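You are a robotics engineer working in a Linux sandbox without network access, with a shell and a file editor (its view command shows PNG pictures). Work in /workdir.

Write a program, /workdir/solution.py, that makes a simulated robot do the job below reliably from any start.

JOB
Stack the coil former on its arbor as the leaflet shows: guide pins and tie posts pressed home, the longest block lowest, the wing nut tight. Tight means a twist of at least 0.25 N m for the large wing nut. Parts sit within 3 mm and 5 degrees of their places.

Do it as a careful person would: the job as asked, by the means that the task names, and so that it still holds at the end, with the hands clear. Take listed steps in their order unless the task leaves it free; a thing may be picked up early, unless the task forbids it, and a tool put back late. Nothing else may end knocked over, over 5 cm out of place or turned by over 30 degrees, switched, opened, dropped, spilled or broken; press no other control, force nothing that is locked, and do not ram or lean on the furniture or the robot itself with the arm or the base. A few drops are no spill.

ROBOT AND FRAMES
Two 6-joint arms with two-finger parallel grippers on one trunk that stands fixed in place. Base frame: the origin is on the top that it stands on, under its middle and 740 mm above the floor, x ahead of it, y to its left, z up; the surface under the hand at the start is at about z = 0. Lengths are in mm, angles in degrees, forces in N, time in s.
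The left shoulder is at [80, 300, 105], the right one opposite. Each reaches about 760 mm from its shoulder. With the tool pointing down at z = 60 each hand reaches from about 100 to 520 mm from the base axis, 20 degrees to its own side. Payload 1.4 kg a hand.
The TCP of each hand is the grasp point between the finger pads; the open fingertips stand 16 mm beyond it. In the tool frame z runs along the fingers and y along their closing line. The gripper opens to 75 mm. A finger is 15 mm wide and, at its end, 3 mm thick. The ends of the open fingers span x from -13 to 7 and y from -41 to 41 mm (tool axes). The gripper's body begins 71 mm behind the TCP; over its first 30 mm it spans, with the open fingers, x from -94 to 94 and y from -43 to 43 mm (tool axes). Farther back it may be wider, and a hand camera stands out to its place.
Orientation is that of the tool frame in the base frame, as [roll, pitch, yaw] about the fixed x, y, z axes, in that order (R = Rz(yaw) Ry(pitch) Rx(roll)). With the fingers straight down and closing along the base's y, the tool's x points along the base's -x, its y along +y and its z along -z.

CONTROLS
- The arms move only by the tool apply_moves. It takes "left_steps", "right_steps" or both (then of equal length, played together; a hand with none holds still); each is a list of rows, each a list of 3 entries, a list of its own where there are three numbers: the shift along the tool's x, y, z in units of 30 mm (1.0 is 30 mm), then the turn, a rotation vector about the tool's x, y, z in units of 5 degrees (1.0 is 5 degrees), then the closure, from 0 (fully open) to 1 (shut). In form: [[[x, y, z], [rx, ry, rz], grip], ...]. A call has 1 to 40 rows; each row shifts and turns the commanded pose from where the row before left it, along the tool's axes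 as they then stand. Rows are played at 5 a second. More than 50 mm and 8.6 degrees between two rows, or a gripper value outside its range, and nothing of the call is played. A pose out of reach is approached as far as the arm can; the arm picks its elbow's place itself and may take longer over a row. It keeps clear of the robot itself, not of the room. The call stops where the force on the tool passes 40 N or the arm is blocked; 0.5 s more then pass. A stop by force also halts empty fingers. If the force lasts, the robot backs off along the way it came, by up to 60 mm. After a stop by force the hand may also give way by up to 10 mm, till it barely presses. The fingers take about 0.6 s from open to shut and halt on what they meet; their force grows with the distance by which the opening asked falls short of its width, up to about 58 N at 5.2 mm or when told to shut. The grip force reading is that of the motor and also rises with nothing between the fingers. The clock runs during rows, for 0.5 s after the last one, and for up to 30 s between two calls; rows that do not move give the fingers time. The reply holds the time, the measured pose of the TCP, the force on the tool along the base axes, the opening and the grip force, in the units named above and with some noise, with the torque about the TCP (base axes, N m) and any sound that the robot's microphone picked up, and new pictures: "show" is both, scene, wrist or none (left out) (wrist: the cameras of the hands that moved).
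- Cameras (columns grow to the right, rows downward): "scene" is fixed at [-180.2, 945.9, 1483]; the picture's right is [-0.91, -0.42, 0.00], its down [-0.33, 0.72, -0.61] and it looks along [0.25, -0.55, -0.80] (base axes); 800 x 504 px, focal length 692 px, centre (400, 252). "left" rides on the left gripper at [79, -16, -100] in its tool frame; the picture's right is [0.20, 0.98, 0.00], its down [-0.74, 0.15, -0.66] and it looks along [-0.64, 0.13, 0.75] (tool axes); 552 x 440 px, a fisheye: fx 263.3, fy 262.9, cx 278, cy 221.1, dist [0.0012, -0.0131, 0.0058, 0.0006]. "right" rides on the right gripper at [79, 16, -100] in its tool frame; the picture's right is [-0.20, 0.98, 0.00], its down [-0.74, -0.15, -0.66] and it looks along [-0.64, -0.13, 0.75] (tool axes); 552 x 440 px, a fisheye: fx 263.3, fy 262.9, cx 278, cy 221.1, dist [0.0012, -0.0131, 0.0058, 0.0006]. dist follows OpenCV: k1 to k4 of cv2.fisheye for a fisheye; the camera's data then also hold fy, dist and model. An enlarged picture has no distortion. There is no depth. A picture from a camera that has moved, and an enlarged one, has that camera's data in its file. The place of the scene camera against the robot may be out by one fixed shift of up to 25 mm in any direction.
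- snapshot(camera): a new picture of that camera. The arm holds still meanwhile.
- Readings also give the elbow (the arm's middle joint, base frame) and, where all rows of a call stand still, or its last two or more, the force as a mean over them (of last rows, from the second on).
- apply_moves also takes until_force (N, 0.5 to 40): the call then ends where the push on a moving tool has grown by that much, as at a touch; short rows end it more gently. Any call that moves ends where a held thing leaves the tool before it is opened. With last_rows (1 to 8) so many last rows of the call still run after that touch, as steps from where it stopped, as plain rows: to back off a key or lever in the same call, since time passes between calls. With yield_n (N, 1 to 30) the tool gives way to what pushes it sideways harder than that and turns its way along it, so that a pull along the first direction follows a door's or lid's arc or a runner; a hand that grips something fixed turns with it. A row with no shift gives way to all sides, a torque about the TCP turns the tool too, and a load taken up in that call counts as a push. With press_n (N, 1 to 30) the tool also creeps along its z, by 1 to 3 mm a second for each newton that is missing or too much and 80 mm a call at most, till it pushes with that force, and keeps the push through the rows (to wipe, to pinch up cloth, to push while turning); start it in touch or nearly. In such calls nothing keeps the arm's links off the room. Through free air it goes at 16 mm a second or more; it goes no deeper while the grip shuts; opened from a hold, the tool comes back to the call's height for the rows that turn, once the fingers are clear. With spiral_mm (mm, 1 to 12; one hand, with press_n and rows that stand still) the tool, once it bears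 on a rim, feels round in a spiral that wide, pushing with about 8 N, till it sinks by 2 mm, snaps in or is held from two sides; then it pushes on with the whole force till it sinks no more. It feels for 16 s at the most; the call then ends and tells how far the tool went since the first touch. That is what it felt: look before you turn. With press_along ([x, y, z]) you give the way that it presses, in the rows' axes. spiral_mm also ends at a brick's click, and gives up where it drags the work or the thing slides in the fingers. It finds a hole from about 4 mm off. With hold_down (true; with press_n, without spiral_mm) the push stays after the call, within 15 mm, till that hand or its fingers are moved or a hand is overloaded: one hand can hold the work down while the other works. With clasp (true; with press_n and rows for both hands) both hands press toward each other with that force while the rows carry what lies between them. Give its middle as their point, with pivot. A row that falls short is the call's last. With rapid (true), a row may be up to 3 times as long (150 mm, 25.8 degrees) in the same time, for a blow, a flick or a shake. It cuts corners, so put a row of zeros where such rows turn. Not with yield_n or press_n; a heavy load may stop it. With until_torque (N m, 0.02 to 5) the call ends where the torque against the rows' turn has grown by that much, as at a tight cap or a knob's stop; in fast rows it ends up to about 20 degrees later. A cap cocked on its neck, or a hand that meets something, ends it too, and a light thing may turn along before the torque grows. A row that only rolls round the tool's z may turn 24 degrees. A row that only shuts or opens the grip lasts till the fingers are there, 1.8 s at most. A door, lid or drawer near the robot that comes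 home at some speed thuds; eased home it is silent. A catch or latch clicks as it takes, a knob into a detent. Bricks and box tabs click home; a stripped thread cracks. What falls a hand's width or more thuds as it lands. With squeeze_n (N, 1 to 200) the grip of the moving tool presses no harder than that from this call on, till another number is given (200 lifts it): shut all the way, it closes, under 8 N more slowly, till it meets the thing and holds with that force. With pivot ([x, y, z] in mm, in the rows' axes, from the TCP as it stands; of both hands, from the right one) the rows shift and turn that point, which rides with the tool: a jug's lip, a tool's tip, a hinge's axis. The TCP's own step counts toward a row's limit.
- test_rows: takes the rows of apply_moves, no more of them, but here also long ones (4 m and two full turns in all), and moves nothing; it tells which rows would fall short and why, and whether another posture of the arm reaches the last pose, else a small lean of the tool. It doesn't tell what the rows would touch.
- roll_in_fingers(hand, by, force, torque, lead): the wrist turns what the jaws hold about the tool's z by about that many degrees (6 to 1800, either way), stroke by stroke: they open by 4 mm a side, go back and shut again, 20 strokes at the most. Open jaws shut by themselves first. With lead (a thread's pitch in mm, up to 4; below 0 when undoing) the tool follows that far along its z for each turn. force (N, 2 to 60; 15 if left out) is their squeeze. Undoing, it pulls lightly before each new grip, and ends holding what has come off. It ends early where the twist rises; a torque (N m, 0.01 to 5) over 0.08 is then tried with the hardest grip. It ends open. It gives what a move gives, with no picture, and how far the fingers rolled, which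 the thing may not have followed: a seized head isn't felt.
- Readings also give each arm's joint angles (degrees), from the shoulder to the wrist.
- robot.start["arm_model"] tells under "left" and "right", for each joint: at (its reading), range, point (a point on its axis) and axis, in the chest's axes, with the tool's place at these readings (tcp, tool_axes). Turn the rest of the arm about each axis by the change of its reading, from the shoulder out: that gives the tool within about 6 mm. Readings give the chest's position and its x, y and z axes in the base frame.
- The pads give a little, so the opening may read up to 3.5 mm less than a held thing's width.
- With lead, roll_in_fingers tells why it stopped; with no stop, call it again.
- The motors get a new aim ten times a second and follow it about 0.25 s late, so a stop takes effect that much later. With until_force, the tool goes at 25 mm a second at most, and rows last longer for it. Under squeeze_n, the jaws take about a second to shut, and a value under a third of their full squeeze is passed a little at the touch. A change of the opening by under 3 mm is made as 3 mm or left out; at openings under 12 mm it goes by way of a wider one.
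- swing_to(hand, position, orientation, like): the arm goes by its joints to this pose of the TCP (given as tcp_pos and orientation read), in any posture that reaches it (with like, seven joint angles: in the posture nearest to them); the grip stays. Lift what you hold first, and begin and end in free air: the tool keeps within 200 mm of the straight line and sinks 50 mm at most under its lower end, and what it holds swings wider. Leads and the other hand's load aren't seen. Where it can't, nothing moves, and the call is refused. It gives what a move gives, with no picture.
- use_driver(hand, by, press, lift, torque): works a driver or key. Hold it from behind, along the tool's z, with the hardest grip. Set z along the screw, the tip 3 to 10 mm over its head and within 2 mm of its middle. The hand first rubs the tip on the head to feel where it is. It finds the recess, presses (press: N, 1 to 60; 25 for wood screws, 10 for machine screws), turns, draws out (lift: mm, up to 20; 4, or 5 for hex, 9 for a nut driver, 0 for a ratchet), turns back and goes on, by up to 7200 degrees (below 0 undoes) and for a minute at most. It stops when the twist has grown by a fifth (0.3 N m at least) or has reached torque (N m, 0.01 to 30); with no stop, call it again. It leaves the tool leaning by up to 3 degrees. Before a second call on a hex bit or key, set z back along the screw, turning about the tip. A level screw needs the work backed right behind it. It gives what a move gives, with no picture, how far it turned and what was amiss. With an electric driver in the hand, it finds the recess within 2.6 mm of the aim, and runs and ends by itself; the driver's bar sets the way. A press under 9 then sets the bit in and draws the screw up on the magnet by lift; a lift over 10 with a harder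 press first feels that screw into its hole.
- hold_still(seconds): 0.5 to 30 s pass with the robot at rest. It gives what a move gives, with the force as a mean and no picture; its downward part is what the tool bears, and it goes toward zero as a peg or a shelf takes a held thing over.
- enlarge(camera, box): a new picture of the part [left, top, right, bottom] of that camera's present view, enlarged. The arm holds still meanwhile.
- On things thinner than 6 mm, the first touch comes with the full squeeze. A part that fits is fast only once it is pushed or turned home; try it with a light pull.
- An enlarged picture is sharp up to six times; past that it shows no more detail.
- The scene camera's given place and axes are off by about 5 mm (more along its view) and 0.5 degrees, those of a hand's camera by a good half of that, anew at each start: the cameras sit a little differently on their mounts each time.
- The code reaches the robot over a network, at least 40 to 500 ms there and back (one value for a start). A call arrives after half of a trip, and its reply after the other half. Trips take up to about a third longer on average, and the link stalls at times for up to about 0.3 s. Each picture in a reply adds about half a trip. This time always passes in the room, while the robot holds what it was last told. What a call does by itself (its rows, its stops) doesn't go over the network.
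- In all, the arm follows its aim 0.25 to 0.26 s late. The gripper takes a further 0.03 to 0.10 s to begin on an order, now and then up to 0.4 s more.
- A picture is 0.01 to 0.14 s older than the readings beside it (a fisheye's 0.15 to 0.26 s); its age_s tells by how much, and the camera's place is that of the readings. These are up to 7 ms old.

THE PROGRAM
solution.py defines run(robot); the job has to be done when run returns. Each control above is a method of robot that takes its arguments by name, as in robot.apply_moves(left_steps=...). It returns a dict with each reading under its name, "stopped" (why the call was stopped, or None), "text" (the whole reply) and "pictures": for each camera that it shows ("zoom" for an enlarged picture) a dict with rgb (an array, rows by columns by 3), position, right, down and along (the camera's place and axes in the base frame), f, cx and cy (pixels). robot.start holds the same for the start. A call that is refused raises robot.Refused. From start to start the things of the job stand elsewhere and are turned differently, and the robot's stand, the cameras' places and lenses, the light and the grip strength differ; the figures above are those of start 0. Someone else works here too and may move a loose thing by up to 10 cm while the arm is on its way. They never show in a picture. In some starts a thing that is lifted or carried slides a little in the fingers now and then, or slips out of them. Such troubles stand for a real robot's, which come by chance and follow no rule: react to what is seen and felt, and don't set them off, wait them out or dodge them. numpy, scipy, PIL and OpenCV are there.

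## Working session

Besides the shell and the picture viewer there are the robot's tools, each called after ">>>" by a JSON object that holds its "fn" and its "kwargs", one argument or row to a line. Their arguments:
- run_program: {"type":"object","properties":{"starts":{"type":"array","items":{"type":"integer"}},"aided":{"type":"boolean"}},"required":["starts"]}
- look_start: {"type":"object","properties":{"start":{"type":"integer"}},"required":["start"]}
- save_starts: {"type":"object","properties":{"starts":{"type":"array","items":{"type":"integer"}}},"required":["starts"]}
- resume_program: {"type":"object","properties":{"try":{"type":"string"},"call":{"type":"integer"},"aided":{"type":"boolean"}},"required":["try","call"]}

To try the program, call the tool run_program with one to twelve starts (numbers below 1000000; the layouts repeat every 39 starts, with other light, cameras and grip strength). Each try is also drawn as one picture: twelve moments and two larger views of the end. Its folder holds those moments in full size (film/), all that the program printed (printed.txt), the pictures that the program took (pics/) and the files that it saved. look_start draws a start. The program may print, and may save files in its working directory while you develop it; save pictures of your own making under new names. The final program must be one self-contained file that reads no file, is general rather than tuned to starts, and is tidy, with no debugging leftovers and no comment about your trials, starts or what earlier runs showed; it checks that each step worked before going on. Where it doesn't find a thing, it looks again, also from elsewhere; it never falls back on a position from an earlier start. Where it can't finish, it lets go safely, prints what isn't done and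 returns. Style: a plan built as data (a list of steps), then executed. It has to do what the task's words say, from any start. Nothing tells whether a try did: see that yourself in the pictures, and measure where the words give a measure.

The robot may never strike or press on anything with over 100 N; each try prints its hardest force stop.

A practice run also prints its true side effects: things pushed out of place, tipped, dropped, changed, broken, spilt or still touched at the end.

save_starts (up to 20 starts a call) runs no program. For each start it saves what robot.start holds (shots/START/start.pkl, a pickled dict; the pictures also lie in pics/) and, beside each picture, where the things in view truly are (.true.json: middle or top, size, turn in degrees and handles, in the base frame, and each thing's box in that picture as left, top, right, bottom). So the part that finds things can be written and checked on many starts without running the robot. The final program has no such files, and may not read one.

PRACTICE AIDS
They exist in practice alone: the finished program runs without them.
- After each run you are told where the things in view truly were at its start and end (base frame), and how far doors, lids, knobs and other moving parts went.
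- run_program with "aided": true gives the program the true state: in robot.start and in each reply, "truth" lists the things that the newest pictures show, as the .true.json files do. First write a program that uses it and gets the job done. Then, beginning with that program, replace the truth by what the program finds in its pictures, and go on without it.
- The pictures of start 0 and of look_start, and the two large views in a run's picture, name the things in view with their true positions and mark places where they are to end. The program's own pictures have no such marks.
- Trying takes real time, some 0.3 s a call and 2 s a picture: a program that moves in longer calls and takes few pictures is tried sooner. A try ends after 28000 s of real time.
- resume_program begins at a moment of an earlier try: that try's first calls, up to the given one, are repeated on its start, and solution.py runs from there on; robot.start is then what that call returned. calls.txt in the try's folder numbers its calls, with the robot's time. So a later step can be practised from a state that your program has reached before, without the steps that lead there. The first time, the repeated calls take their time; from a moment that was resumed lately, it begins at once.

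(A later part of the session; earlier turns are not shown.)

```bash
cd /workdir; cat src/10_geometry.py src/20_shapes.py src/30_kinematics.py src/40_hand.py
```

```text
"""Stack the coil former on its arbor as the leaflet shows.

The hand cameras find every part by colour and fit its known shape to the edges in the picture.  Sightings of
the arbor correct the arms' readings as the work goes on.  Grips and paths are searched in a model of the table,
and each step of PLAN is checked by sight before the next begins.

Lengths are in mm, angles in degrees, forces in N.  A pose is a 4 x 4 matrix; most helpers take stacks of them.
"""
import functools
import itertools
import math
from dataclasses import dataclass, field

import cv2
import numpy as np
from scipy.sparse.csgraph import dijkstra
from scipy.spatial import ConvexHull
from scipy.spatial.distance import cdist
from scipy.spatial.transform import Rotation

# ---------------------------------------------------------------------------------------------------- geometry

RAD = math.pi / 180
X, Y, Z = 0, 1, 2
inverse = np.linalg.inv


class Setback(Exception):
    """An attempt did not work; the message tells why."""


def norm(vectors):
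    return np.linalg.norm(vectors, axis=-1)


def unit(vectors):
    return vectors / (norm(vectors)[..., None] + 1e-12)


def grid(*values):
    """All combinations of the values, as one flat array for each of them."""
    return [axis.ravel() for axis in np.meshgrid(*values, indexing="ij")]


def shift(x=0.0, y=0.0, z=0.0):
    offset = np.stack(np.broadcast_arrays(x, y, z), -1)
    pose = np.zeros(offset.shape[:-1] + (4, 4)) + np.eye(4)
    pose[..., :3, 3] = offset
    return pose


def turn(axis, degrees):
    angle = np.asarray(degrees, float) * RAD
    pose = np.zeros(angle.shape + (4, 4)) + np.eye(4)
    i, j = (axis + 1) % 3, (axis + 2) % 3
    pose[..., i, i] = pose[..., j, j] = np.cos(angle)
    pose[..., j, i], pose[..., i, j] = np.sin(angle), -np.sin(angle)
    return pose


def twist(motion):
    """The pose for a shift and a rotation vector, six numbers in all."""
    motion = np.asarray(motion, float)
    pose = shift(*np.moveaxis(motion[..., :3], -1, 0))
    rotation = Rotation.from_rotvec(motion[..., 3:].reshape(-1, 3), degrees=True)
    pose[..., :3, :3] = rotation.as_matrix().reshape(pose.shape[:-2] + (3, 3))
    return pose


def untwist(pose):
    vector = Rotation.from_matrix(pose[..., :3, :3].reshape(-1, 3, 3)).as_rotvec(degrees=True)
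    return np.concatenate([where(pose), vector.reshape(pose.shape[:-2] + (3,))], -1)


def where(pose):
    return pose[..., :3, 3]


def carry(pose, points):
    return np.asarray(points, float) @ pose[:3, :3].T + pose[:3, 3]


def yaw_of(pose, axis=X):
    return np.degrees(np.arctan2(pose[..., 1, axis], pose[..., 0, axis]))


def between(start, end, fractions):
    """Poses on the straight way from one pose to another."""
    return start @ twist(np.outer(fractions, untwist(inverse(start) @ end)))


def tool_pose(heading, lean, roll=0.0):
    """Fingers down, camera looking along the heading; a lean swings the fingers ahead and lowers the camera."""
    return turn(Z, heading) @ turn(Y, 180 - np.asarray(lean, float)) @ turn(X, roll)


# ------------------------------------------------------------------------------------------------------ shapes

def box(xs, ys, zs):
    return np.column_stack(grid(xs, ys, zs)).astype(float)


def slab(length, width, radius, low, high):
    """The corners of a plate with rounded ends."""
    angles = np.linspace(0, 90, 9) * RAD
    quarter = np.column_stack([length / 2 - radius * (1 - np.cos(angles)), width / 2 - radius * (1 - np.sin(angles))])
    return np.array([[sx * x, sy * y, z] for x, y in quarter for sx in (1, -1) for sy in (1, -1) for z in (low, high)])


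def lathe(*profile):
    """The corners of a turned piece, from (radius, height) pairs."""
    angles = np.arange(0, 360, 15) * RAD
    return np.array([[r * math.cos(a), r * math.sin(a), z] for r, z in profile for a in angles])


class Shape:
    """A body of convex pieces, with samples of its edges (to see it) and of its surface (to avoid it).

    An edge sample holds a point, the edge's direction and the normals of the two faces that meet there.
    Holes are given as (x, z, diameter) of their rims, which lie in the top or the bottom of the first piece.
    """

    def __init__(self, pieces, holes=(), step=3.0, spacing=5.0):
        self.hulls = [ConvexHull(corners) for corners in pieces]
        planes = [np.unique(hull.equations.round(4), axis=0) for hull in self.hulls]
        self.planes = np.vstack(planes)
        self.firsts = np.cumsum([0] + [len(p) for p in planes[:-1]])
        self.corners = np.vstack([hull.points[hull.vertices] for hull in self.hulls])
        self.middle = (self.corners.min(0) + self.corners.max(0)) / 2
        self.radius = norm(self.corners - self.middle).max()
        self.holes, self.step, self.spacing = holes, step, spacing

    def edges(self):
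        samples = []
        for hull in self.hulls:
            normals = hull.equations[:, :3]
            for i, k in np.ndindex(hull.neighbors.shape):
                j = hull.neighbors[i, k]
                if i < j and normals[i] @ normals[j] < 0.9999:
                    a, b = hull.points[np.delete(hull.simplices[i], k)]
                    count = math.ceil(norm(b - a) / self.step)
                    samples += [[a + (b - a) * (n + 0.5) / count, unit(b - a), normals[i], normals[j]]
                                for n in range(count)]
        points, _, first, second = np.swapaxes(samples, 0, 1)
        seam = (self.distance(points + first) < 0.42) | (self.distance(points + second) < 0.42)
        samples = list(np.array(samples)[~seam])
        for x, z, diameter in self.holes:
            face = [0, 0, 1 if z >= self.hulls[0].max_bound[Z] else -1]
            for rim in turn(Z, np.arange(0, 360, 22.5)):
                samples.append([rim[:3, X] * diameter / 2 + [x, 0, z], rim[:3, Y], face, face])
        return np.array(samples, float)

    def cloud(self):
        points = [self.corners, self.edges[:, 0]]
        random = np.random.default_rng(0)
        for hull in self.hulls:
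            for a, b, c in hull.points[hull.simplices]:
                count = int(4 * norm(np.cross(b - a, c - a)) / self.spacing ** 2)
                points.append(random.dirichlet((1, 1, 1), count) @ [a, b, c])
        points = np.vstack(points)
        return points[np.unique(np.floor(points / self.spacing), axis=0, return_index=True)[1]]

    def distance(self, points):
        """How far each point lies outside the body, at least."""
        heights = self.planes[:, :3] @ points.T + self.planes[:, 3:]
        return np.maximum.reduceat(heights, self.firsts).min(0)

    def hides(self, eye, points, grow=0.0):
        """Which points lie behind the body, grown by so much, as seen from the eye."""
        at_eye = (self.planes[:, :3] @ eye + self.planes[:, 3] - grow)[:, None]
        at_point = self.planes[:, :3] @ points.T + self.planes[:, 3:] - grow
        crossing = at_eye / (at_eye - at_point + 1e-9)
        enter = np.where(at_eye > 0, np.where(at_point > 0, 2, crossing), 0)
        leave = np.where((at_eye <= 0) & (at_point > 0), crossing, 1)
        return (np.maximum.reduceat(enter, self.firsts) < np.minimum.reduceat(leave, self.firsts)).any(0)

    def outline(self, eye):
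        """The edge samples that face the eye: silhouettes, creases and rims of holes."""
        points, _, first, second = self.edges.swapaxes(0, 1)
        sight = unit(eye - points)
        facing = np.stack([(first * sight).sum(1), (second * sight).sum(1)])
        bend = (first * second).sum(1)
        silhouette = (facing[0] > 0) != (facing[1] > 0)
        crease = (facing.min(0) > 0) & (bend < 0.85)
        rim = (facing[0] > 0.3) & (bend > 0.99999)
        edges = self.edges[silhouette | crease | rim]
        return edges[~self.hides(eye, edges[:, 0], -0.3)]


OPEN = 75.0
FINGER = [[(7, 16, 2.7), (-4, 16, 2.7), (-16.2, 2.2, 4), (-26.4, -13, 6), (8.6, -13, 6.7)],
          [(-26.4, -13, 6), (8.6, -13, 6.7), (-49, -45, 15), (9.2, -45, 19.3)],
          [(-49, -45, 15), (9.2, -45, 19.3), (9.5, -58, 25), (9.5, -71, 25), (-93, -71, 18), (-93, -56, 18)]]


def fingers(opening, count):
    """The outermost pieces of both fingers; FINGER gives each as (x, z, thickness) along its rim."""
    return [np.array([[x, side * (opening / 2 + out), z] for x, z, thick in rim for out in (0, thick)])
            for rim in FINGER[:count] for side in (1, -1)]


@functools.lru_cache(maxsize=None)
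def gripper(opening, side=0):
    """The gripper in the tool frame; for the left (1) or right (-1) hand with its camera."""
    pieces = fingers(opening, 3) + [box((-95, 11), (-44, 44), (-94, -71)), box((-73, -11), (-31, 31), (-170, -94))]
    if side:
        pieces += [box((72, 104), (-16 * side - 15, -16 * side + 15), (-119, -86)),
                   np.vstack([box((-11, -10), (-12, 12), (-134, -112)), box((80, 81), (-24, 24), (-124, -106))])]
    return Shape(pieces, step=8, spacing=10)


# -------------------------------------------------------------------------------------------------- kinematics

SHOULDER, UPPER_ARM, FOREARM, ELBOW_STEP, WRIST, HAND, TCP_STEP = 20.0, 264.0, 245.0, 60.0, 74.0, 165.7, 44.0
LOWEST = np.array([-148, -88, 22, -88, 12, -118.0])
HIGHEST = np.array([173, 118, 170, 88, 168, 118.0])
STIFFNESS = np.array([80, 80, 80, 10, 10, 10.0])                # N m per radian
FRICTION = np.array([0.5, 0.8, 0.73, 0.79, 0.8, 0.65])          # by so much a moving joint trails its aim
BACKLASH = np.array([0.17, 0.04, 0.03, 0.04, 0.10, 0.07])       # by so much more than its reading tells


def arm_base(side):
    return np.array([60.0, 300.0 * side, 105.0])


def links(joints, side):
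    """The frames after each of the six joints, and the tool's."""
    q = np.moveaxis(np.asarray(joints, float), -1, 0)
    steps = [shift(*arm_base(side)) @ turn(Z, -side * q[0]),
             shift(SHOULDER) @ turn(Y, q[1]),
             shift(z=UPPER_ARM) @ turn(Y, q[2]),
             shift(-ELBOW_STEP, 0, FOREARM) @ turn(Y, q[3]),
             shift(z=WRIST) @ turn(X, side * (90 - q[4])),
             shift(z=HAND) @ turn(Z, -side * q[5]),
             shift(TCP_STEP)]
    return np.stack(list(itertools.accumulate(steps, np.matmul)), -3)


def forward(joints, side):
    return links(joints, side)[..., -1, :, :]


def joint_axes(frames, side):
    axes = [(Z, -side), (Y, 1), (Y, 1), (Y, 1), (X, -side), (Z, -side)]
    return np.stack([sign * frames[..., n, :3, axis] for n, (axis, sign) in enumerate(axes)], -2)


def backward(pose, side):
    """The joint angles for tool poses; not a number where they lie too far."""
    along = pose[..., :3, Z]
    x, y, z = np.moveaxis(where(pose) - HAND * along - TCP_STEP * pose[..., :3, X] - arm_base(side), -1, 0)
    swing = np.arctan2(y, x)
    ahead = along[..., X] * np.cos(swing) + along[..., Y] * np.sin(swing)
    aside = np.arcsin(np.clip(along[..., Y] * np.cos(swing) - along[..., X] * np.sin(swing), -1, 1))
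    pitch = np.arctan2(ahead, along[..., Z]) % (2 * math.pi)
    out, up = np.hypot(x, y) - SHOULDER - WRIST * np.sin(pitch), z - WRIST * np.cos(pitch)
    lower = math.hypot(FOREARM, ELBOW_STEP)
    cosine = (out ** 2 + up ** 2 - UPPER_ARM ** 2 - lower ** 2) / (2 * UPPER_ARM * lower)
    bend = np.arccos(np.where(abs(cosine) <= 1, cosine, np.nan))
    shoulder = np.arctan2(out, up) - np.arctan2(lower * np.sin(bend), UPPER_ARM + lower * cosine)
    elbow = bend + math.atan2(ELBOW_STEP, FOREARM)
    wrist = (pitch - shoulder - elbow + math.pi) % (2 * math.pi) - math.pi
    rest = inverse(turn(Z, swing / RAD) @ turn(Y, pitch / RAD) @ turn(X, -aside / RAD)) @ pose
    return np.stack([-side * swing, shoulder, elbow, wrist, math.pi / 2 + side * aside,
                     -side * yaw_of(rest) * RAD], -1) / RAD


def leeway(joints):
    """How many degrees the joint that is nearest to its limit has left."""
    return np.nan_to_num(np.minimum(joints - LOWEST, HIGHEST - joints).min(-1), nan=-99)


def arm_balls(joints, side):
    """Centres of balls of ARM_RADIUS that cover the arm from the upper arm's middle to the wrist."""
    frames = links(joints, side)
    elbow = where(frames[..., 2, :, :] @ shift(-ELBOW_STEP, 0, 50))
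    spine = [where(frames[..., 1, :, :] @ shift(z=110)), where(frames[..., 2, :, :]), elbow,
             where(frames[..., 3, :, :]), where(frames[..., 4, :, :])]
    return np.stack([a + (b - a) * (n + 1) / count for a, b, count in zip(spine, spine[1:], (4, 2, 5, 2))
                     for n in range(count)], -2)


ARM_RADIUS = 48.0


class ArmModel:
    """Where the tool and its camera truly are at given readings.

    The errors are the joints' zero points, the shift of the arm's base, the camera's place on its mount and the
    joints' sag under the hand's weight.
    """

    SPREAD = np.array([2.5] * 6 + [9.0] * 3 + [2.0, 2.0, 3.5] + [0.3] * 3 + [0.12] * 4)

    def __init__(self, side, mount):
        self.side, self.mount = side, mount
        self.errors = np.zeros(len(self.SPREAD))

    def true_joints(self, joints, errors):
        frames = links(joints, self.side)
        levers = where(frames[..., 5:6, :, :] @ shift(z=-100)) - where(frames[..., :6, :, :])
        loads = (np.cross(levers, [0, 0, -0.01]) * joint_axes(frames, self.side)).sum(-1)
        sag = np.insert(errors[..., 15:] * [0.3, 0.3, 2, 2], [0, 4], 0, axis=-1)
        return joints + errors[..., :6] + sag * loads

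    def tool(self, joints, errors=None):
        errors = self.errors if errors is None else errors
        pose = forward(self.true_joints(joints, errors), self.side)
        pose[..., :3, 3] += errors[..., 6:9]
        return pose

    def lens(self, errors=None):
        """The camera in the tool frame."""
        return self.mount @ twist((self.errors if errors is None else errors)[..., 9:15])

    def camera(self, joints, errors=None):
        return self.tool(joints, errors) @ self.lens(errors)

    def joints(self, pose):
        wanted = backward(shift(*-self.errors[6:9]) @ pose, self.side)
        guess = wanted - self.errors[:6]
        return guess + wanted - self.true_joints(guess, self.errors)


# ------------------------------------------------------------------------------------------------------- hands

TRAVEL, CARRY, SLOW, CREEP = 36.0, 26.0, 10.0, 4.0      # mm a row


def camera_pose(picture):
    pose = shift(*picture["position"])
    axes = np.column_stack([picture["right"], picture["down"], picture["along"]])
    pose[:3, :3] = Rotation.from_matrix(axes).as_matrix()
    return pose


def strides(poses):
    """The size of each step between poses, in mm; a degree counts as five."""
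    steps = untwist(inverse(poses[:-1]) @ poses[1:])
    return np.maximum(norm(steps[:, :3]), 5 * norm(steps[:, 3:]))


class Hand:
    """One arm, steered joint by joint so that friction and softness can be allowed for."""

    def __init__(self, robot, name):
        self.robot, self.name, self.side = robot, name, 1 if name == "left" else -1
        self.aim = None
        self.take(robot.start)
        self.first_picture = robot.start["pictures"][name]
        self.model = ArmModel(self.side, inverse(self.reading) @ camera_pose(self.first_picture))
        self.trail = np.array([FRICTION, -FRICTION])    # aim less place, after a move up and after a move down
        self.closure = 0.0
        grey = self.first_picture["rgb"][350:430, 210:310].mean((0, 1))                 # the gripper's own body
        self.balance = np.float32(grey.mean() / grey)
        self.held = None                                # the thing in the fingers
        self.hold = None                                # its pose in the tool frame

    def take(self, reply):
        self.reading = shift(*reply[self.name + "_tcp_pos"])
        self.reading[:3, :3] = Rotation.from_euler("xyz", reply[self.name + "_orientation"], degrees=True).as_matrix()
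        self.opening = reply[self.name + "_grip_width"]
        self.force = np.array(reply.get(self.name + "_mean force", reply[self.name + "_ft_force"]))
        joints = backward(self.reading, self.side)
        if np.isnan(joints).any():
            joints = np.delete(reply[self.name + "_joint angles"], 2)
        if self.aim is None:
            self.aim = joints
        self.joints = joints - BACKLASH * np.clip((self.aim - joints) / (0.5 * FRICTION), -1, 1)

    @property
    def pose(self):
        return self.model.tool(self.joints)

    @property
    def load(self):
        """The pose of the thing in the fingers."""
        return self.pose @ self.hold

    @property
    def shape(self):
        return gripper(round(self.opening), self.side)

    def anchor(self):
        """Tell the arm to stay where it is; rows count from the commanded pose, and after this that is known."""
        pose = self.reading
        self.aim = backward(pose, self.side)
        angles = Rotation.from_matrix(pose[:3, :3]).as_euler("xyz", degrees=True)
        try:
            self.take(self.robot.swing_to(hand=self.name, position=where(pose).tolist(), orientation=angles.tolist()))
        except self.robot.Refused:
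            pass

    def play(self, aims, rest=2, **options):
        """Send these joint aims as rows, and then some rows of rest."""
        aims = np.vstack([self.aim, *aims])
        parts = np.ceil(strides(forward(aims, self.side)) / 41).clip(1).astype(int)
        aims = [a + (b - a) * (n + 1) / count for a, b, count in zip(aims, aims[1:], parts) for n in range(count)]
        aims += aims[-1:] * rest
        for first in range(0, len(aims), 40):
            poses = forward([self.aim] + aims[first:first + 40], self.side)
            steps = untwist(inverse(poses[:-1]) @ poses[1:])
            rows = [[(step[:3] / 30).tolist(), (step[3:] / 5).tolist(), self.closure] for step in steps]
            reply = self.robot.apply_moves(**{self.name + "_steps": rows}, show="none", **options)
            self.aim = aims[first + len(rows) - 1]
            self.take(reply)
            if reply["stopped"] and "left the" not in reply["stopped"]:
                self.anchor()
                raise Setback(f"the {self.name} arm was stopped: {reply['stopped']}")

    def follow(self, path, pace=TRAVEL, free=True):
        """Go through these joint angles, easing in and out; each joint is aimed past its place by what it trails."""
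        path = np.vstack([self.joints, *path])
        path = np.vstack([np.linspace(a, b, 6)[:-1] for a, b in zip(path, path[1:])] + [path[-1]])
        length = np.concatenate([[0], np.cumsum(strides(forward(path, self.side)))]) + 1e-6 * np.arange(len(path))
        count = math.ceil(length[-1] / pace) + 2
        speed = np.minimum(np.minimum(np.arange(count) + 1, count - np.arange(count)), 3)
        marks = np.cumsum(speed) / speed.sum() * length[-1]
        places = np.column_stack([np.interp(marks, length, column) for column in path.T])
        aims, aim, reached, way = [], self.aim, self.joints, np.zeros(6)
        for place in places:
            moves = abs(place - reached) > np.where(way * (place - reached) > 0, 0, 0.1)
            way = np.where(moves, np.sign(place - reached), way)
            aim = np.where(moves, place + np.where(way > 0, *self.trail), aim)
            reached = np.where(moves, place, reached)
            aims.append(aim)
        self.play(aims)
        if free:
            self.learn_trail(way * (abs(places[-1] - places[max(-4, -count)]) > 0.5))

    def learn_trail(self, way):
        trail = self.aim - self.joints
        if abs(trail).max() > 4:
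            self.anchor()
            raise Setback(f"the {self.name} arm did not get where it was sent")
        for row, sign in enumerate((1, -1)):
            self.trail[row] += 0.2 * (way == sign) * np.clip(trail - self.trail[row], -0.4, 0.4)

    def line(self, pose, pace=SLOW, free=True):
        """Go straight to a pose of the tool."""
        start = self.pose
        count = math.ceil(strides(np.array([start, pose]))[0] / 15 + 1e-6)
        path = self.model.joints(between(start, pose, (np.arange(count) + 1) / count))
        if leeway(path).min() < 0:
            raise Setback(f"the {self.name} arm cannot reach so far")
        self.follow(path, pace, free)

    def deflection(self, force, point):
        """How far the aims must lie past the joints for this force at a point."""
        frames = links(self.joints, self.side)
        moments = np.cross(point - where(frames[:6]), force) / 1000
        return (moments * joint_axes(frames, self.side)).sum(1) / STIFFNESS / RAD

    def push(self, pose, force, point):
        """Aim at a pose of the tool, and so far past it that it pushes there with this force at a point."""
        aim = np.clip(self.model.joints(pose) + self.deflection(force, point), LOWEST + 1, HIGHEST - 1)
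        self.play(np.linspace(self.aim, aim, 2 + int(abs(aim - self.aim).max() / 1.5))[1:])

    def grip(self, opening, squeeze=200):
        self.closure = float(np.clip(1 - opening / OPEN, 0, 1))
        self.play([self.aim], rest=3, squeeze_n=squeeze)

    def picture(self, zoom=None):
        if zoom is None:
            return self.robot.snapshot(camera=self.name)["pictures"][self.name]
        return self.robot.enlarge(camera=self.name, box=zoom)["pictures"]["zoom"]
```

```bash
cd /workdir; cat src/50_vision.py src/55_things.py
```

```text
# ------------------------------------------------------------------------------------------------------ seeing

FIELD_OF_VIEW = 59.5                    # from the axis to the rim of the lens


@dataclass
class Fit:
    """A shape fitted to edges.  What the edges alone tell about a further motion is rows @ motion = values."""
    pose: np.ndarray
    support: float                      # the share of the expected edges that is there
    seen: float                         # the share of the outline that is in view
    rows: np.ndarray = None
    values: np.ndarray = None


class View:
    """A hand camera's picture, with the camera's pose and the joint angles at which it was taken."""

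    def __init__(self, hand, picture):
        self.hand, self.picture = hand, picture
        self.joints, self.gripper = hand.joints, gripper(round(hand.opening))
        self.pose = hand.model.camera(hand.joints)
        self.image = cv2.GaussianBlur(picture["rgb"].astype(np.float32) * hand.balance, (0, 0), 0.7)

    @property
    def eye(self):
        return where(self.pose)

    @property
    def tool(self):
        return self.pose @ inverse(self.hand.model.lens())

    def pixels(self, points):
        picture, local = self.picture, carry(inverse(self.pose), points)
        if picture.get("model") == "fisheye":
            radius = norm(local[..., :2]) + 1e-9
            angle = np.arctan2(radius, local[..., Z])
            scale = angle * np.polyval([*picture["dist"][::-1], 1], np.minimum(angle, 1.3) ** 2) / radius
        else:
            scale = 1 / np.maximum(local[..., Z], 1)
        focal = [picture["f"], picture.get("fy", picture["f"])]
        return local[..., :2] * scale[..., None] * focal + [picture["cx"], picture["cy"]]

    def frames(self, points):
        """Which points fall inside the picture."""
        pixels, size = self.pixels(points), np.array(self.image.shape[1::-1])
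        ahead = unit(points - self.eye) @ self.pose[:3, Z] > math.cos(FIELD_OF_VIEW * RAD)
        return ahead & ((pixels > 3) & (pixels < size - 4)).all(-1)

    def with_gripper(self, blockers):
        """Blockers are (shape, pose, allowance); None stands for none, not even the camera's own gripper."""
        return [] if blockers is None else [(self.gripper, self.tool, 1.0), *blockers]

    def shows(self, points, blockers):
        """Which points are in plain view."""
        shown = self.frames(points)
        for shape, pose, grow in self.with_gripper(blockers):
            back = inverse(pose)
            shown[shown] = ~shape.hides(carry(back, self.eye), carry(back, points[shown]), grow)
        return shown

    def cover(self, blockers):
        """A mask of the pixels that the gripper and the blockers take up."""
        mask = np.zeros(self.image.shape[:2], np.float32)
        for shape, pose, _ in self.with_gripper(blockers):
            for hull in shape.hulls:
                corners = carry(pose, hull.points[hull.vertices])
                points = np.linspace(corners, corners[:, None], 5).reshape(-1, 3) if len(corners) < 20 else corners
                points = points[unit(points - self.eye) @ self.pose[:3, Z] > 0.1]
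                if len(points) > 2:
                    cv2.fillConvexPoly(mask, cv2.convexHull(self.pixels(points).astype(np.int32)), 1)
        return cv2.dilate(mask, np.ones((5, 5)))

    def sample(self, image, pixels):
        """The image's values at pixels that are given as a table of (column, row)."""
        return cv2.remap(image, pixels.astype(np.float32), None, cv2.INTER_LINEAR, borderMode=cv2.BORDER_CONSTANT)

    def grain(self):
        """The direction of the edge at each pixel, as cosine and sine of twice its angle; zero where there is none."""
        dx, dy = (cv2.Sobel(self.image, cv2.CV_32F, *order, scale=1 / 8) for order in ((1, 0), (0, 1)))
        xx, xy, yy = ((a * b).sum(2) for a, b in ((dx, dx), (dx, dy), (dy, dy)))
        return np.dstack([xx - yy, 2 * xy]) / (xx + yy + 5 ** 2)[..., None]

    def expect(self, shape, pose, blockers):
        """The shape's edge points that should show, their pixels and normals, and their share of the outline."""
        edges = shape.outline(carry(inverse(pose), self.eye))
        shown = self.shows(carry(pose, edges[:, 0]), blockers)
        points, directions = edges[shown, 0], edges[shown, 1]
        pixels = self.pixels(carry(pose, points))
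        along = unit(self.pixels(carry(pose, points + 0.1 * directions)) - pixels)
        return points, pixels, along[:, ::-1] * [1, -1], shown.sum() / max(len(shown), 1)

    def agreement(self, pixels, normals, shifts=np.zeros((1, 2))):
        """How well the picture's edges run like the expected ones, for each shift of them and each point."""
        twice = np.column_stack([normals[:, 0] ** 2 - normals[:, 1] ** 2, 2 * normals[:, 0] * normals[:, 1]])
        return (self.sample(self.grain, pixels + shifts[:, None]) * twice).sum(-1)

    def nearest_edges(self, pixels, normals, reach):
        """How far along its normal each pixel is from an edge; not a number where none is within reach."""
        steps = np.arange(-reach - 1, reach + 1.01, 0.5)
        line = pixels[:, None] + steps[:, None] * normals[:, None]
        aside = normals[:, None, ::-1] * [1, -1]
        profile = sum(self.sample(self.image, line + k * aside) for k in (-1, 0, 1)) / 3
        slope, steps = norm(profile[:, 2:] - profile[:, :-2]), steps[2:-2]
        before, here, after = slope[:, :-2], slope[:, 1:-1], slope[:, 2:]
        peaks = (here >= after) & (here > before) & (here > 4)
        rating = peaks * np.minimum(here, 20 + 0.15 * here) * np.exp(-0.5 * (steps / (0.8 * reach)) ** 2)
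        best = np.arange(len(pixels)), rating.argmax(1)
        fine = 0.25 * (before - after)[best] / np.minimum((before - 2 * here + after)[best], -1e-6)
        return np.where(peaks[best], steps[best[1]] + fine, np.nan)

    def align(self, shape, poses, reach, blockers=()):
        """Shift each guess across the picture by up to reach mm to where it fits best; best guesses first."""
        rated = []
        for pose in poses:
            points, pixels, normals, seen = self.expect(shape, pose, blockers)
            if len(points) < 15:
                continue
            middle = carry(pose, points.mean(0))
            across = np.linalg.svd([middle - self.eye])[2][1:]
            scale = self.pixels(middle + across) - self.pixels(middle)
            count = min(math.ceil(reach * norm(scale).max() / 1.5), 22)
            moves = np.column_stack(grid(*[np.linspace(-reach, reach, 2 * count + 1)] * 2))
            thin = slice(None, None, 1 + len(pixels) // 200)
            rating = self.agreement(pixels[thin], normals[thin], moves @ scale).mean(1) - 0.05 * norm(moves) / reach
            rated.append((rating.max() * min(1, 0.4 + 0.8 * seen), shift(*moves[rating.argmax()] @ across) @ pose))
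        return [pose for _, pose in sorted(rated, key=lambda entry: -entry[0])]


def fit(shape, start, frame, spread, views, blockers=(), reaches=(6, 4, 3, 2, 2), guess=None):
    """Fit a shape to the edges in the views.

    It is expected at start, give or take the spread: shifts along and turns about the axes of the frame.
    The search begins at the guess.
    """
    back = inverse(frame)
    motion = np.zeros(6) if guess is None else untwist(back @ guess @ inverse(start) @ frame)
    placed = lambda: frame @ twist(motion) @ back @ start
    for reach in reaches:
        matches, supported, seen = [], [], []
        for view in views:
            points, pixels, normals, share = view.expect(shape, placed(), blockers)
            seen.append(share)
            if len(points) >= 8:
                offsets = view.nearest_edges(pixels, normals, reach)
                supported.append((abs(offsets) < 1) & (view.agreement(pixels, normals)[0] > 0.25))
                found = np.isfinite(offsets)
                matches.append((view, points[found], normals[found], ((pixels * normals).sum(1) + offsets)[found]))
        if not matches:
            return Fit(start, 0.0, 0.0)
        for _ in range(3):
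            rows, misses = [], []
            for view, points, normals, targets in matches:
                points = carry(placed(), points)
                probes = points + np.vstack([np.zeros(3), 0.01 * frame[:3, :3].T])[:, None]
                places = (view.pixels(probes) * normals).sum(-1)
                slopes = (places[1:] - places[0]).T / 0.01
                miss = targets - places[0]
                weight = 2 * min(1, 8 / math.sqrt(len(miss) + 1)) / np.hypot(1, miss / (0.2 * reach))
                levers = carry(back, points) - motion[:3]
                rows.append(weight[:, None] * np.hstack([slopes, np.cross(levers, slopes) * RAD]))
                misses.append(weight * miss)
            rows = np.vstack(rows)
            values = np.concatenate(misses) + rows @ motion
            motion = np.linalg.solve(rows.T @ rows + np.diag(1 / np.square(spread)), rows.T @ values)
    return Fit(placed(), np.concatenate(supported).mean(), max(seen), rows, values - rows @ motion)


class Calibration:
    """Works out both arms' errors, and the arbor's place, from all sightings of the arbor and of the fingers."""

    NOISE = np.array([0.25] * 3 + [0.08] * 3)           # of a camera's pose, beyond what the arm's model explains

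    def __init__(self, hands, arbor):
        self.hands, self.arbor = hands, arbor
        self.sightings = {hand: [] for hand in hands}

    def add(self, view, found, of_arbor=True):
        """Keep a fit that was made in the camera's frame."""
        basis, rows = np.linalg.qr(found.rows)
        damping = inverse(np.linalg.cholesky(np.eye(6) + (rows * self.NOISE ** 2) @ rows.T))
        self.sightings[view.hand].append((view.joints, of_arbor, inverse(found.pose) @ view.pose,
                                          damping @ rows, damping @ basis.T @ found.values))

    def misses(self, hand, errors, arbor):
        """For each set of errors and each sighting, how far they disagree."""
        joints, of_arbor, seen, rows, values = map(np.array, zip(*self.sightings[hand]))
        errors = errors[:, None]
        expected = np.where(of_arbor[:, None, None], inverse(hand.model.camera(joints, errors)) @ arbor[:, None],
                            inverse(hand.model.lens(errors)))
        return (rows @ untwist(expected @ seen)[..., None])[..., 0] - values

    def solve(self, rounds=2, freedom=100.0):
        """Improve the errors; the arbor's place may change by about so much with them."""
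        size = len(ArmModel.SPREAD)
        probes = 1e-3 * np.vstack([np.zeros(size + 3), np.eye(size + 3)])
        level = lambda moves: shift(moves[..., 0], moves[..., 1]) @ self.arbor.pose @ turn(Z, moves[..., 2])
        for _ in range(rounds):
            spread = np.concatenate([ArmModel.SPREAD, ArmModel.SPREAD, [freedom] * 3])
            rows = [np.diag(1 / spread)]
            values = [-np.concatenate([hand.model.errors for hand in self.hands] + [np.zeros(3)]) / spread]
            for n, hand in enumerate(self.hands):
                if self.sightings[hand]:
                    misses = self.misses(hand, hand.model.errors + probes[:, :size], level(probes[:, size:]))
                    lengths = norm(misses[0])
                    misses /= np.hypot(1, lengths / max(4, 2 * np.median(lengths)))[:, None]
                    block = np.zeros((misses[0].size, len(spread)))
                    block[:, np.r_[n * size:(n + 1) * size, -3:0]] = (misses[1:] - misses[0]).reshape(size + 3, -1).T
                    rows.append(block / 1e-3)
                    values.append(-misses[0].ravel())
            step = np.linalg.lstsq(np.vstack(rows), np.concatenate(values), rcond=None)[0]
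            for n, hand in enumerate(self.hands):
                hand.model.errors = hand.model.errors + step[n * size:(n + 1) * size]
            self.arbor.pose = level(step[-3:])


# ------------------------------------------------------------------------------------------------------ things

TINTS = {       # about 1 on a thing of that colour and 0 on the table, whatever the brightness
    "red": lambda r, g, b: (r - g - np.maximum(g - b, 0)) / (r + g) / 0.12,
    "yellow": lambda r, g, b: (np.minimum(r, g) - b) / (g + b) / 0.15,
    "green": lambda r, g, b: (g - np.maximum(r, b)) / (g + b) / 0.1,
    "blue": lambda r, g, b: ((b - r) / (b + r) - 0.15) / 0.3,
    "grey": lambda r, g, b: 1.3 - np.maximum(abs(b - r), abs(g - r)) / (b + r) / 0.1,
}


@dataclass(eq=False)
class Kind:
    """A sort of thing.  Its frame has z up as it stands in the finished former, and the origin at its foot."""
    name: str
    shape: Shape
    tint: str = "grey"
    rests: list = field(default_factory=lambda: [np.eye(4)])    # how it lies on the table, over the origin
    period: int = 180                   # the turn after which it looks the same as it lies
    width: float = 0.0                  # between the pads
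    grips: list = ()                    # poses of the tool in its frame
    spin: int = 180                     # the step in which a grip may go round it


@dataclass(eq=False)
class Thing:
    kind: Kind
    pose: np.ndarray = None             # None while its place isn't known
    placed: bool = False

    @property
    def middle(self):
        return carry(self.pose, self.kind.shape.middle)


def resting(shape, tilt):
    """The pose in which a shape, tilted so, lies on the table over the origin."""
    middle = carry(tilt, shape.middle)
    return shift(-middle[X], -middle[Y], -carry(tilt, shape.corners)[:, Z].min()) @ tilt


def pinch(lean, depth):
    """A leaning tool whose pads are centred on the origin and reach so far below it."""
    tool = tool_pose(0, lean)
    rim = carry(tool, [(9, 0, -45), (7, 0, 16), (-4, 0, 16), (-26, 0, -13)])
    low = rim[:, Z].argmin()
    ends = [np.interp(rim[low, Z] + depth, side[:, Z], side[:, X]) for side in (rim[low::-1], rim[low:])]
    return shift(-np.mean(ends), 0, -rim[low, Z] - depth) @ tool


def lying_grips(height, depth, tilts):
    """Grips on a turned piece that lies on its side, with the fingers tilted toward its foot."""
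    return [shift(z=height) @ turn(Y, -90) @ turn(Z, heading) @ pinch(sign * tilt, depth)
            for tilt in tilts for heading, sign in ((180, 1), (0, -1))]


def flat(name, tint, size, radius, bores, offsets, depth):
    holes = [(x, z, bores[x != 0]) for x in (-20, 0, 20) for z in (0, size[Z])]
    grips = [shift(x, 0, size[Z] / 2) @ pinch(lean, depth) for x in offsets for lean in (-30, -15, 0, 15, 25, 30, 35, 40)]
    return Kind(name, Shape([slab(*size[:2], radius, 0, size[Z])], holes), tint, width=size[Y], grips=grips)


def block(colour, tint, length, width):
    reach = (length - width) / 2 - 6
    return flat(colour + " block", tint, (length, width, 12), 0.465 * width, (10.8, 7), (-reach, 0, reach), 3.5)


BASE_TOP, SHAFT = 48.0, 120.0
ARBOR = Kind("arbor", Shape([slab(166, 56, 20, -14, 0), lathe((5, 0), (5, SHAFT - 1), (4, SHAFT))],
                            [(x, 0, 6.15) for x in (-70, -20, 20, 70)], step=4, spacing=4), rests=[shift(z=BASE_TOP)])
PLATE = flat("plate", "red", (116, 56, 5), 24, (11, 7.2), (-15, 0, 15), 6)
PLATE.rests = [shift(z=14), shift()]
RED, YELLOW, GREEN = block("red", "red", 100, 44), block("yellow", "yellow", 90, 40), block("green", "green", 80, 36)
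BLUE, WHITE = block("blue", "blue", 70, 32), block("white", "grey", 60, 28)

PIN = Kind("guide pin", Shape([lathe((1.75, 0), (3, 1.25), (3, 106.75), (1.75, 108))], spacing=3), width=6, spin=15)
PIN.rests = [resting(PIN.shape, turn(Y, 90))]
PIN.grips = [shift(z=height) @ tool_pose(0, lean) @ shift(z=-5) for height in (80, 96) for lean in range(-30, 61, 10)]
PIN.grips += lying_grips(90, 2.5, range(20, 41, 10))

POST = Kind("tie post", Shape([lathe((1.7, 0), (3, 1.3), (3, 10)), lathe((6.5, 10), (6.5, 22), (4.5, 24)),
                               lathe((4.5, 24), (4.5, 29)), lathe((4.5, 29), (6.5, 31), (6.5, 39), (5.5, 40))],
                              step=1.5, spacing=3), "yellow", period=360, width=13, spin=15)
POST.rests = [resting(POST.shape, turn(Y, 90))]
POST.grips = lying_grips(34, 5, (0, 10, 20, 25, 30, 35, 40))

WING = [(8, 13), (16, 16), (25, 25.6), (25, 34), (21.3, 36), (15.4, 35.7), (6.8, 22.6)]
NUT = Kind("wing nut", Shape([lathe((12.5, 0), (12.5, 12)), lathe((9.6, 12), (9.6, 23))]
                             + [np.array([[s * r, y, z] for r, z in WING for y in (-1.5, 1.5)]) for s in (1, -1)],
                             [(0, 0, 11.8)], step=1.5, spacing=3), period=360, width=25, spin=15)
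NUT.rests = [resting(NUT.shape, turn(Y, tilt) @ turn(Z, spin)) for tilt, spin in ((103, 90), (91, 67), (91, 113), (0, 0))]
NUT.grips = lying_grips(4, 6, range(-10, 41, 10))

PIN_BLOCK = Kind("pin block", Shape([box((-42.5, 42.5), (-20, 20), (0, 30))], [(x, 30, 7) for x in (-25, 25)]), "yellow")
POST_BLOCK = Kind("post block", Shape([box((-45, 45), (-20, 20), (0, 16))], [(x, 16, 7) for x in (-25, 25)]), "yellow")
RIBS = Kind("plate's rest", Shape([box((-70, 70), (-44, 44), (-14, -8))]
                                  + [box((x - 3, x + 3), (-44, 44), (-8, 0)) for x in (-29, 29)]))
SOCKET = Kind("socket", Shape([box((-46, 46), (-41, 41), (-48, -14)), box((-70, 70), (-20, 20), (-48, -40))], spacing=6))
LEAFLET = Kind("leaflet", Shape([box((0, 1), (-212, 212), (0, 297))], step=8, spacing=10))
BENCH = np.array([(-450, -612), (395, 612)])            # its corners, from the arbor; walls stand ahead and right

LOOSE = {PLATE: 6, PIN_BLOCK: 1, POST_BLOCK: 1, RED: 1, YELLOW: 1, GREEN: 1, BLUE: 1, WHITE: 1, NUT: 1, POST: 2, PIN: 2}
```

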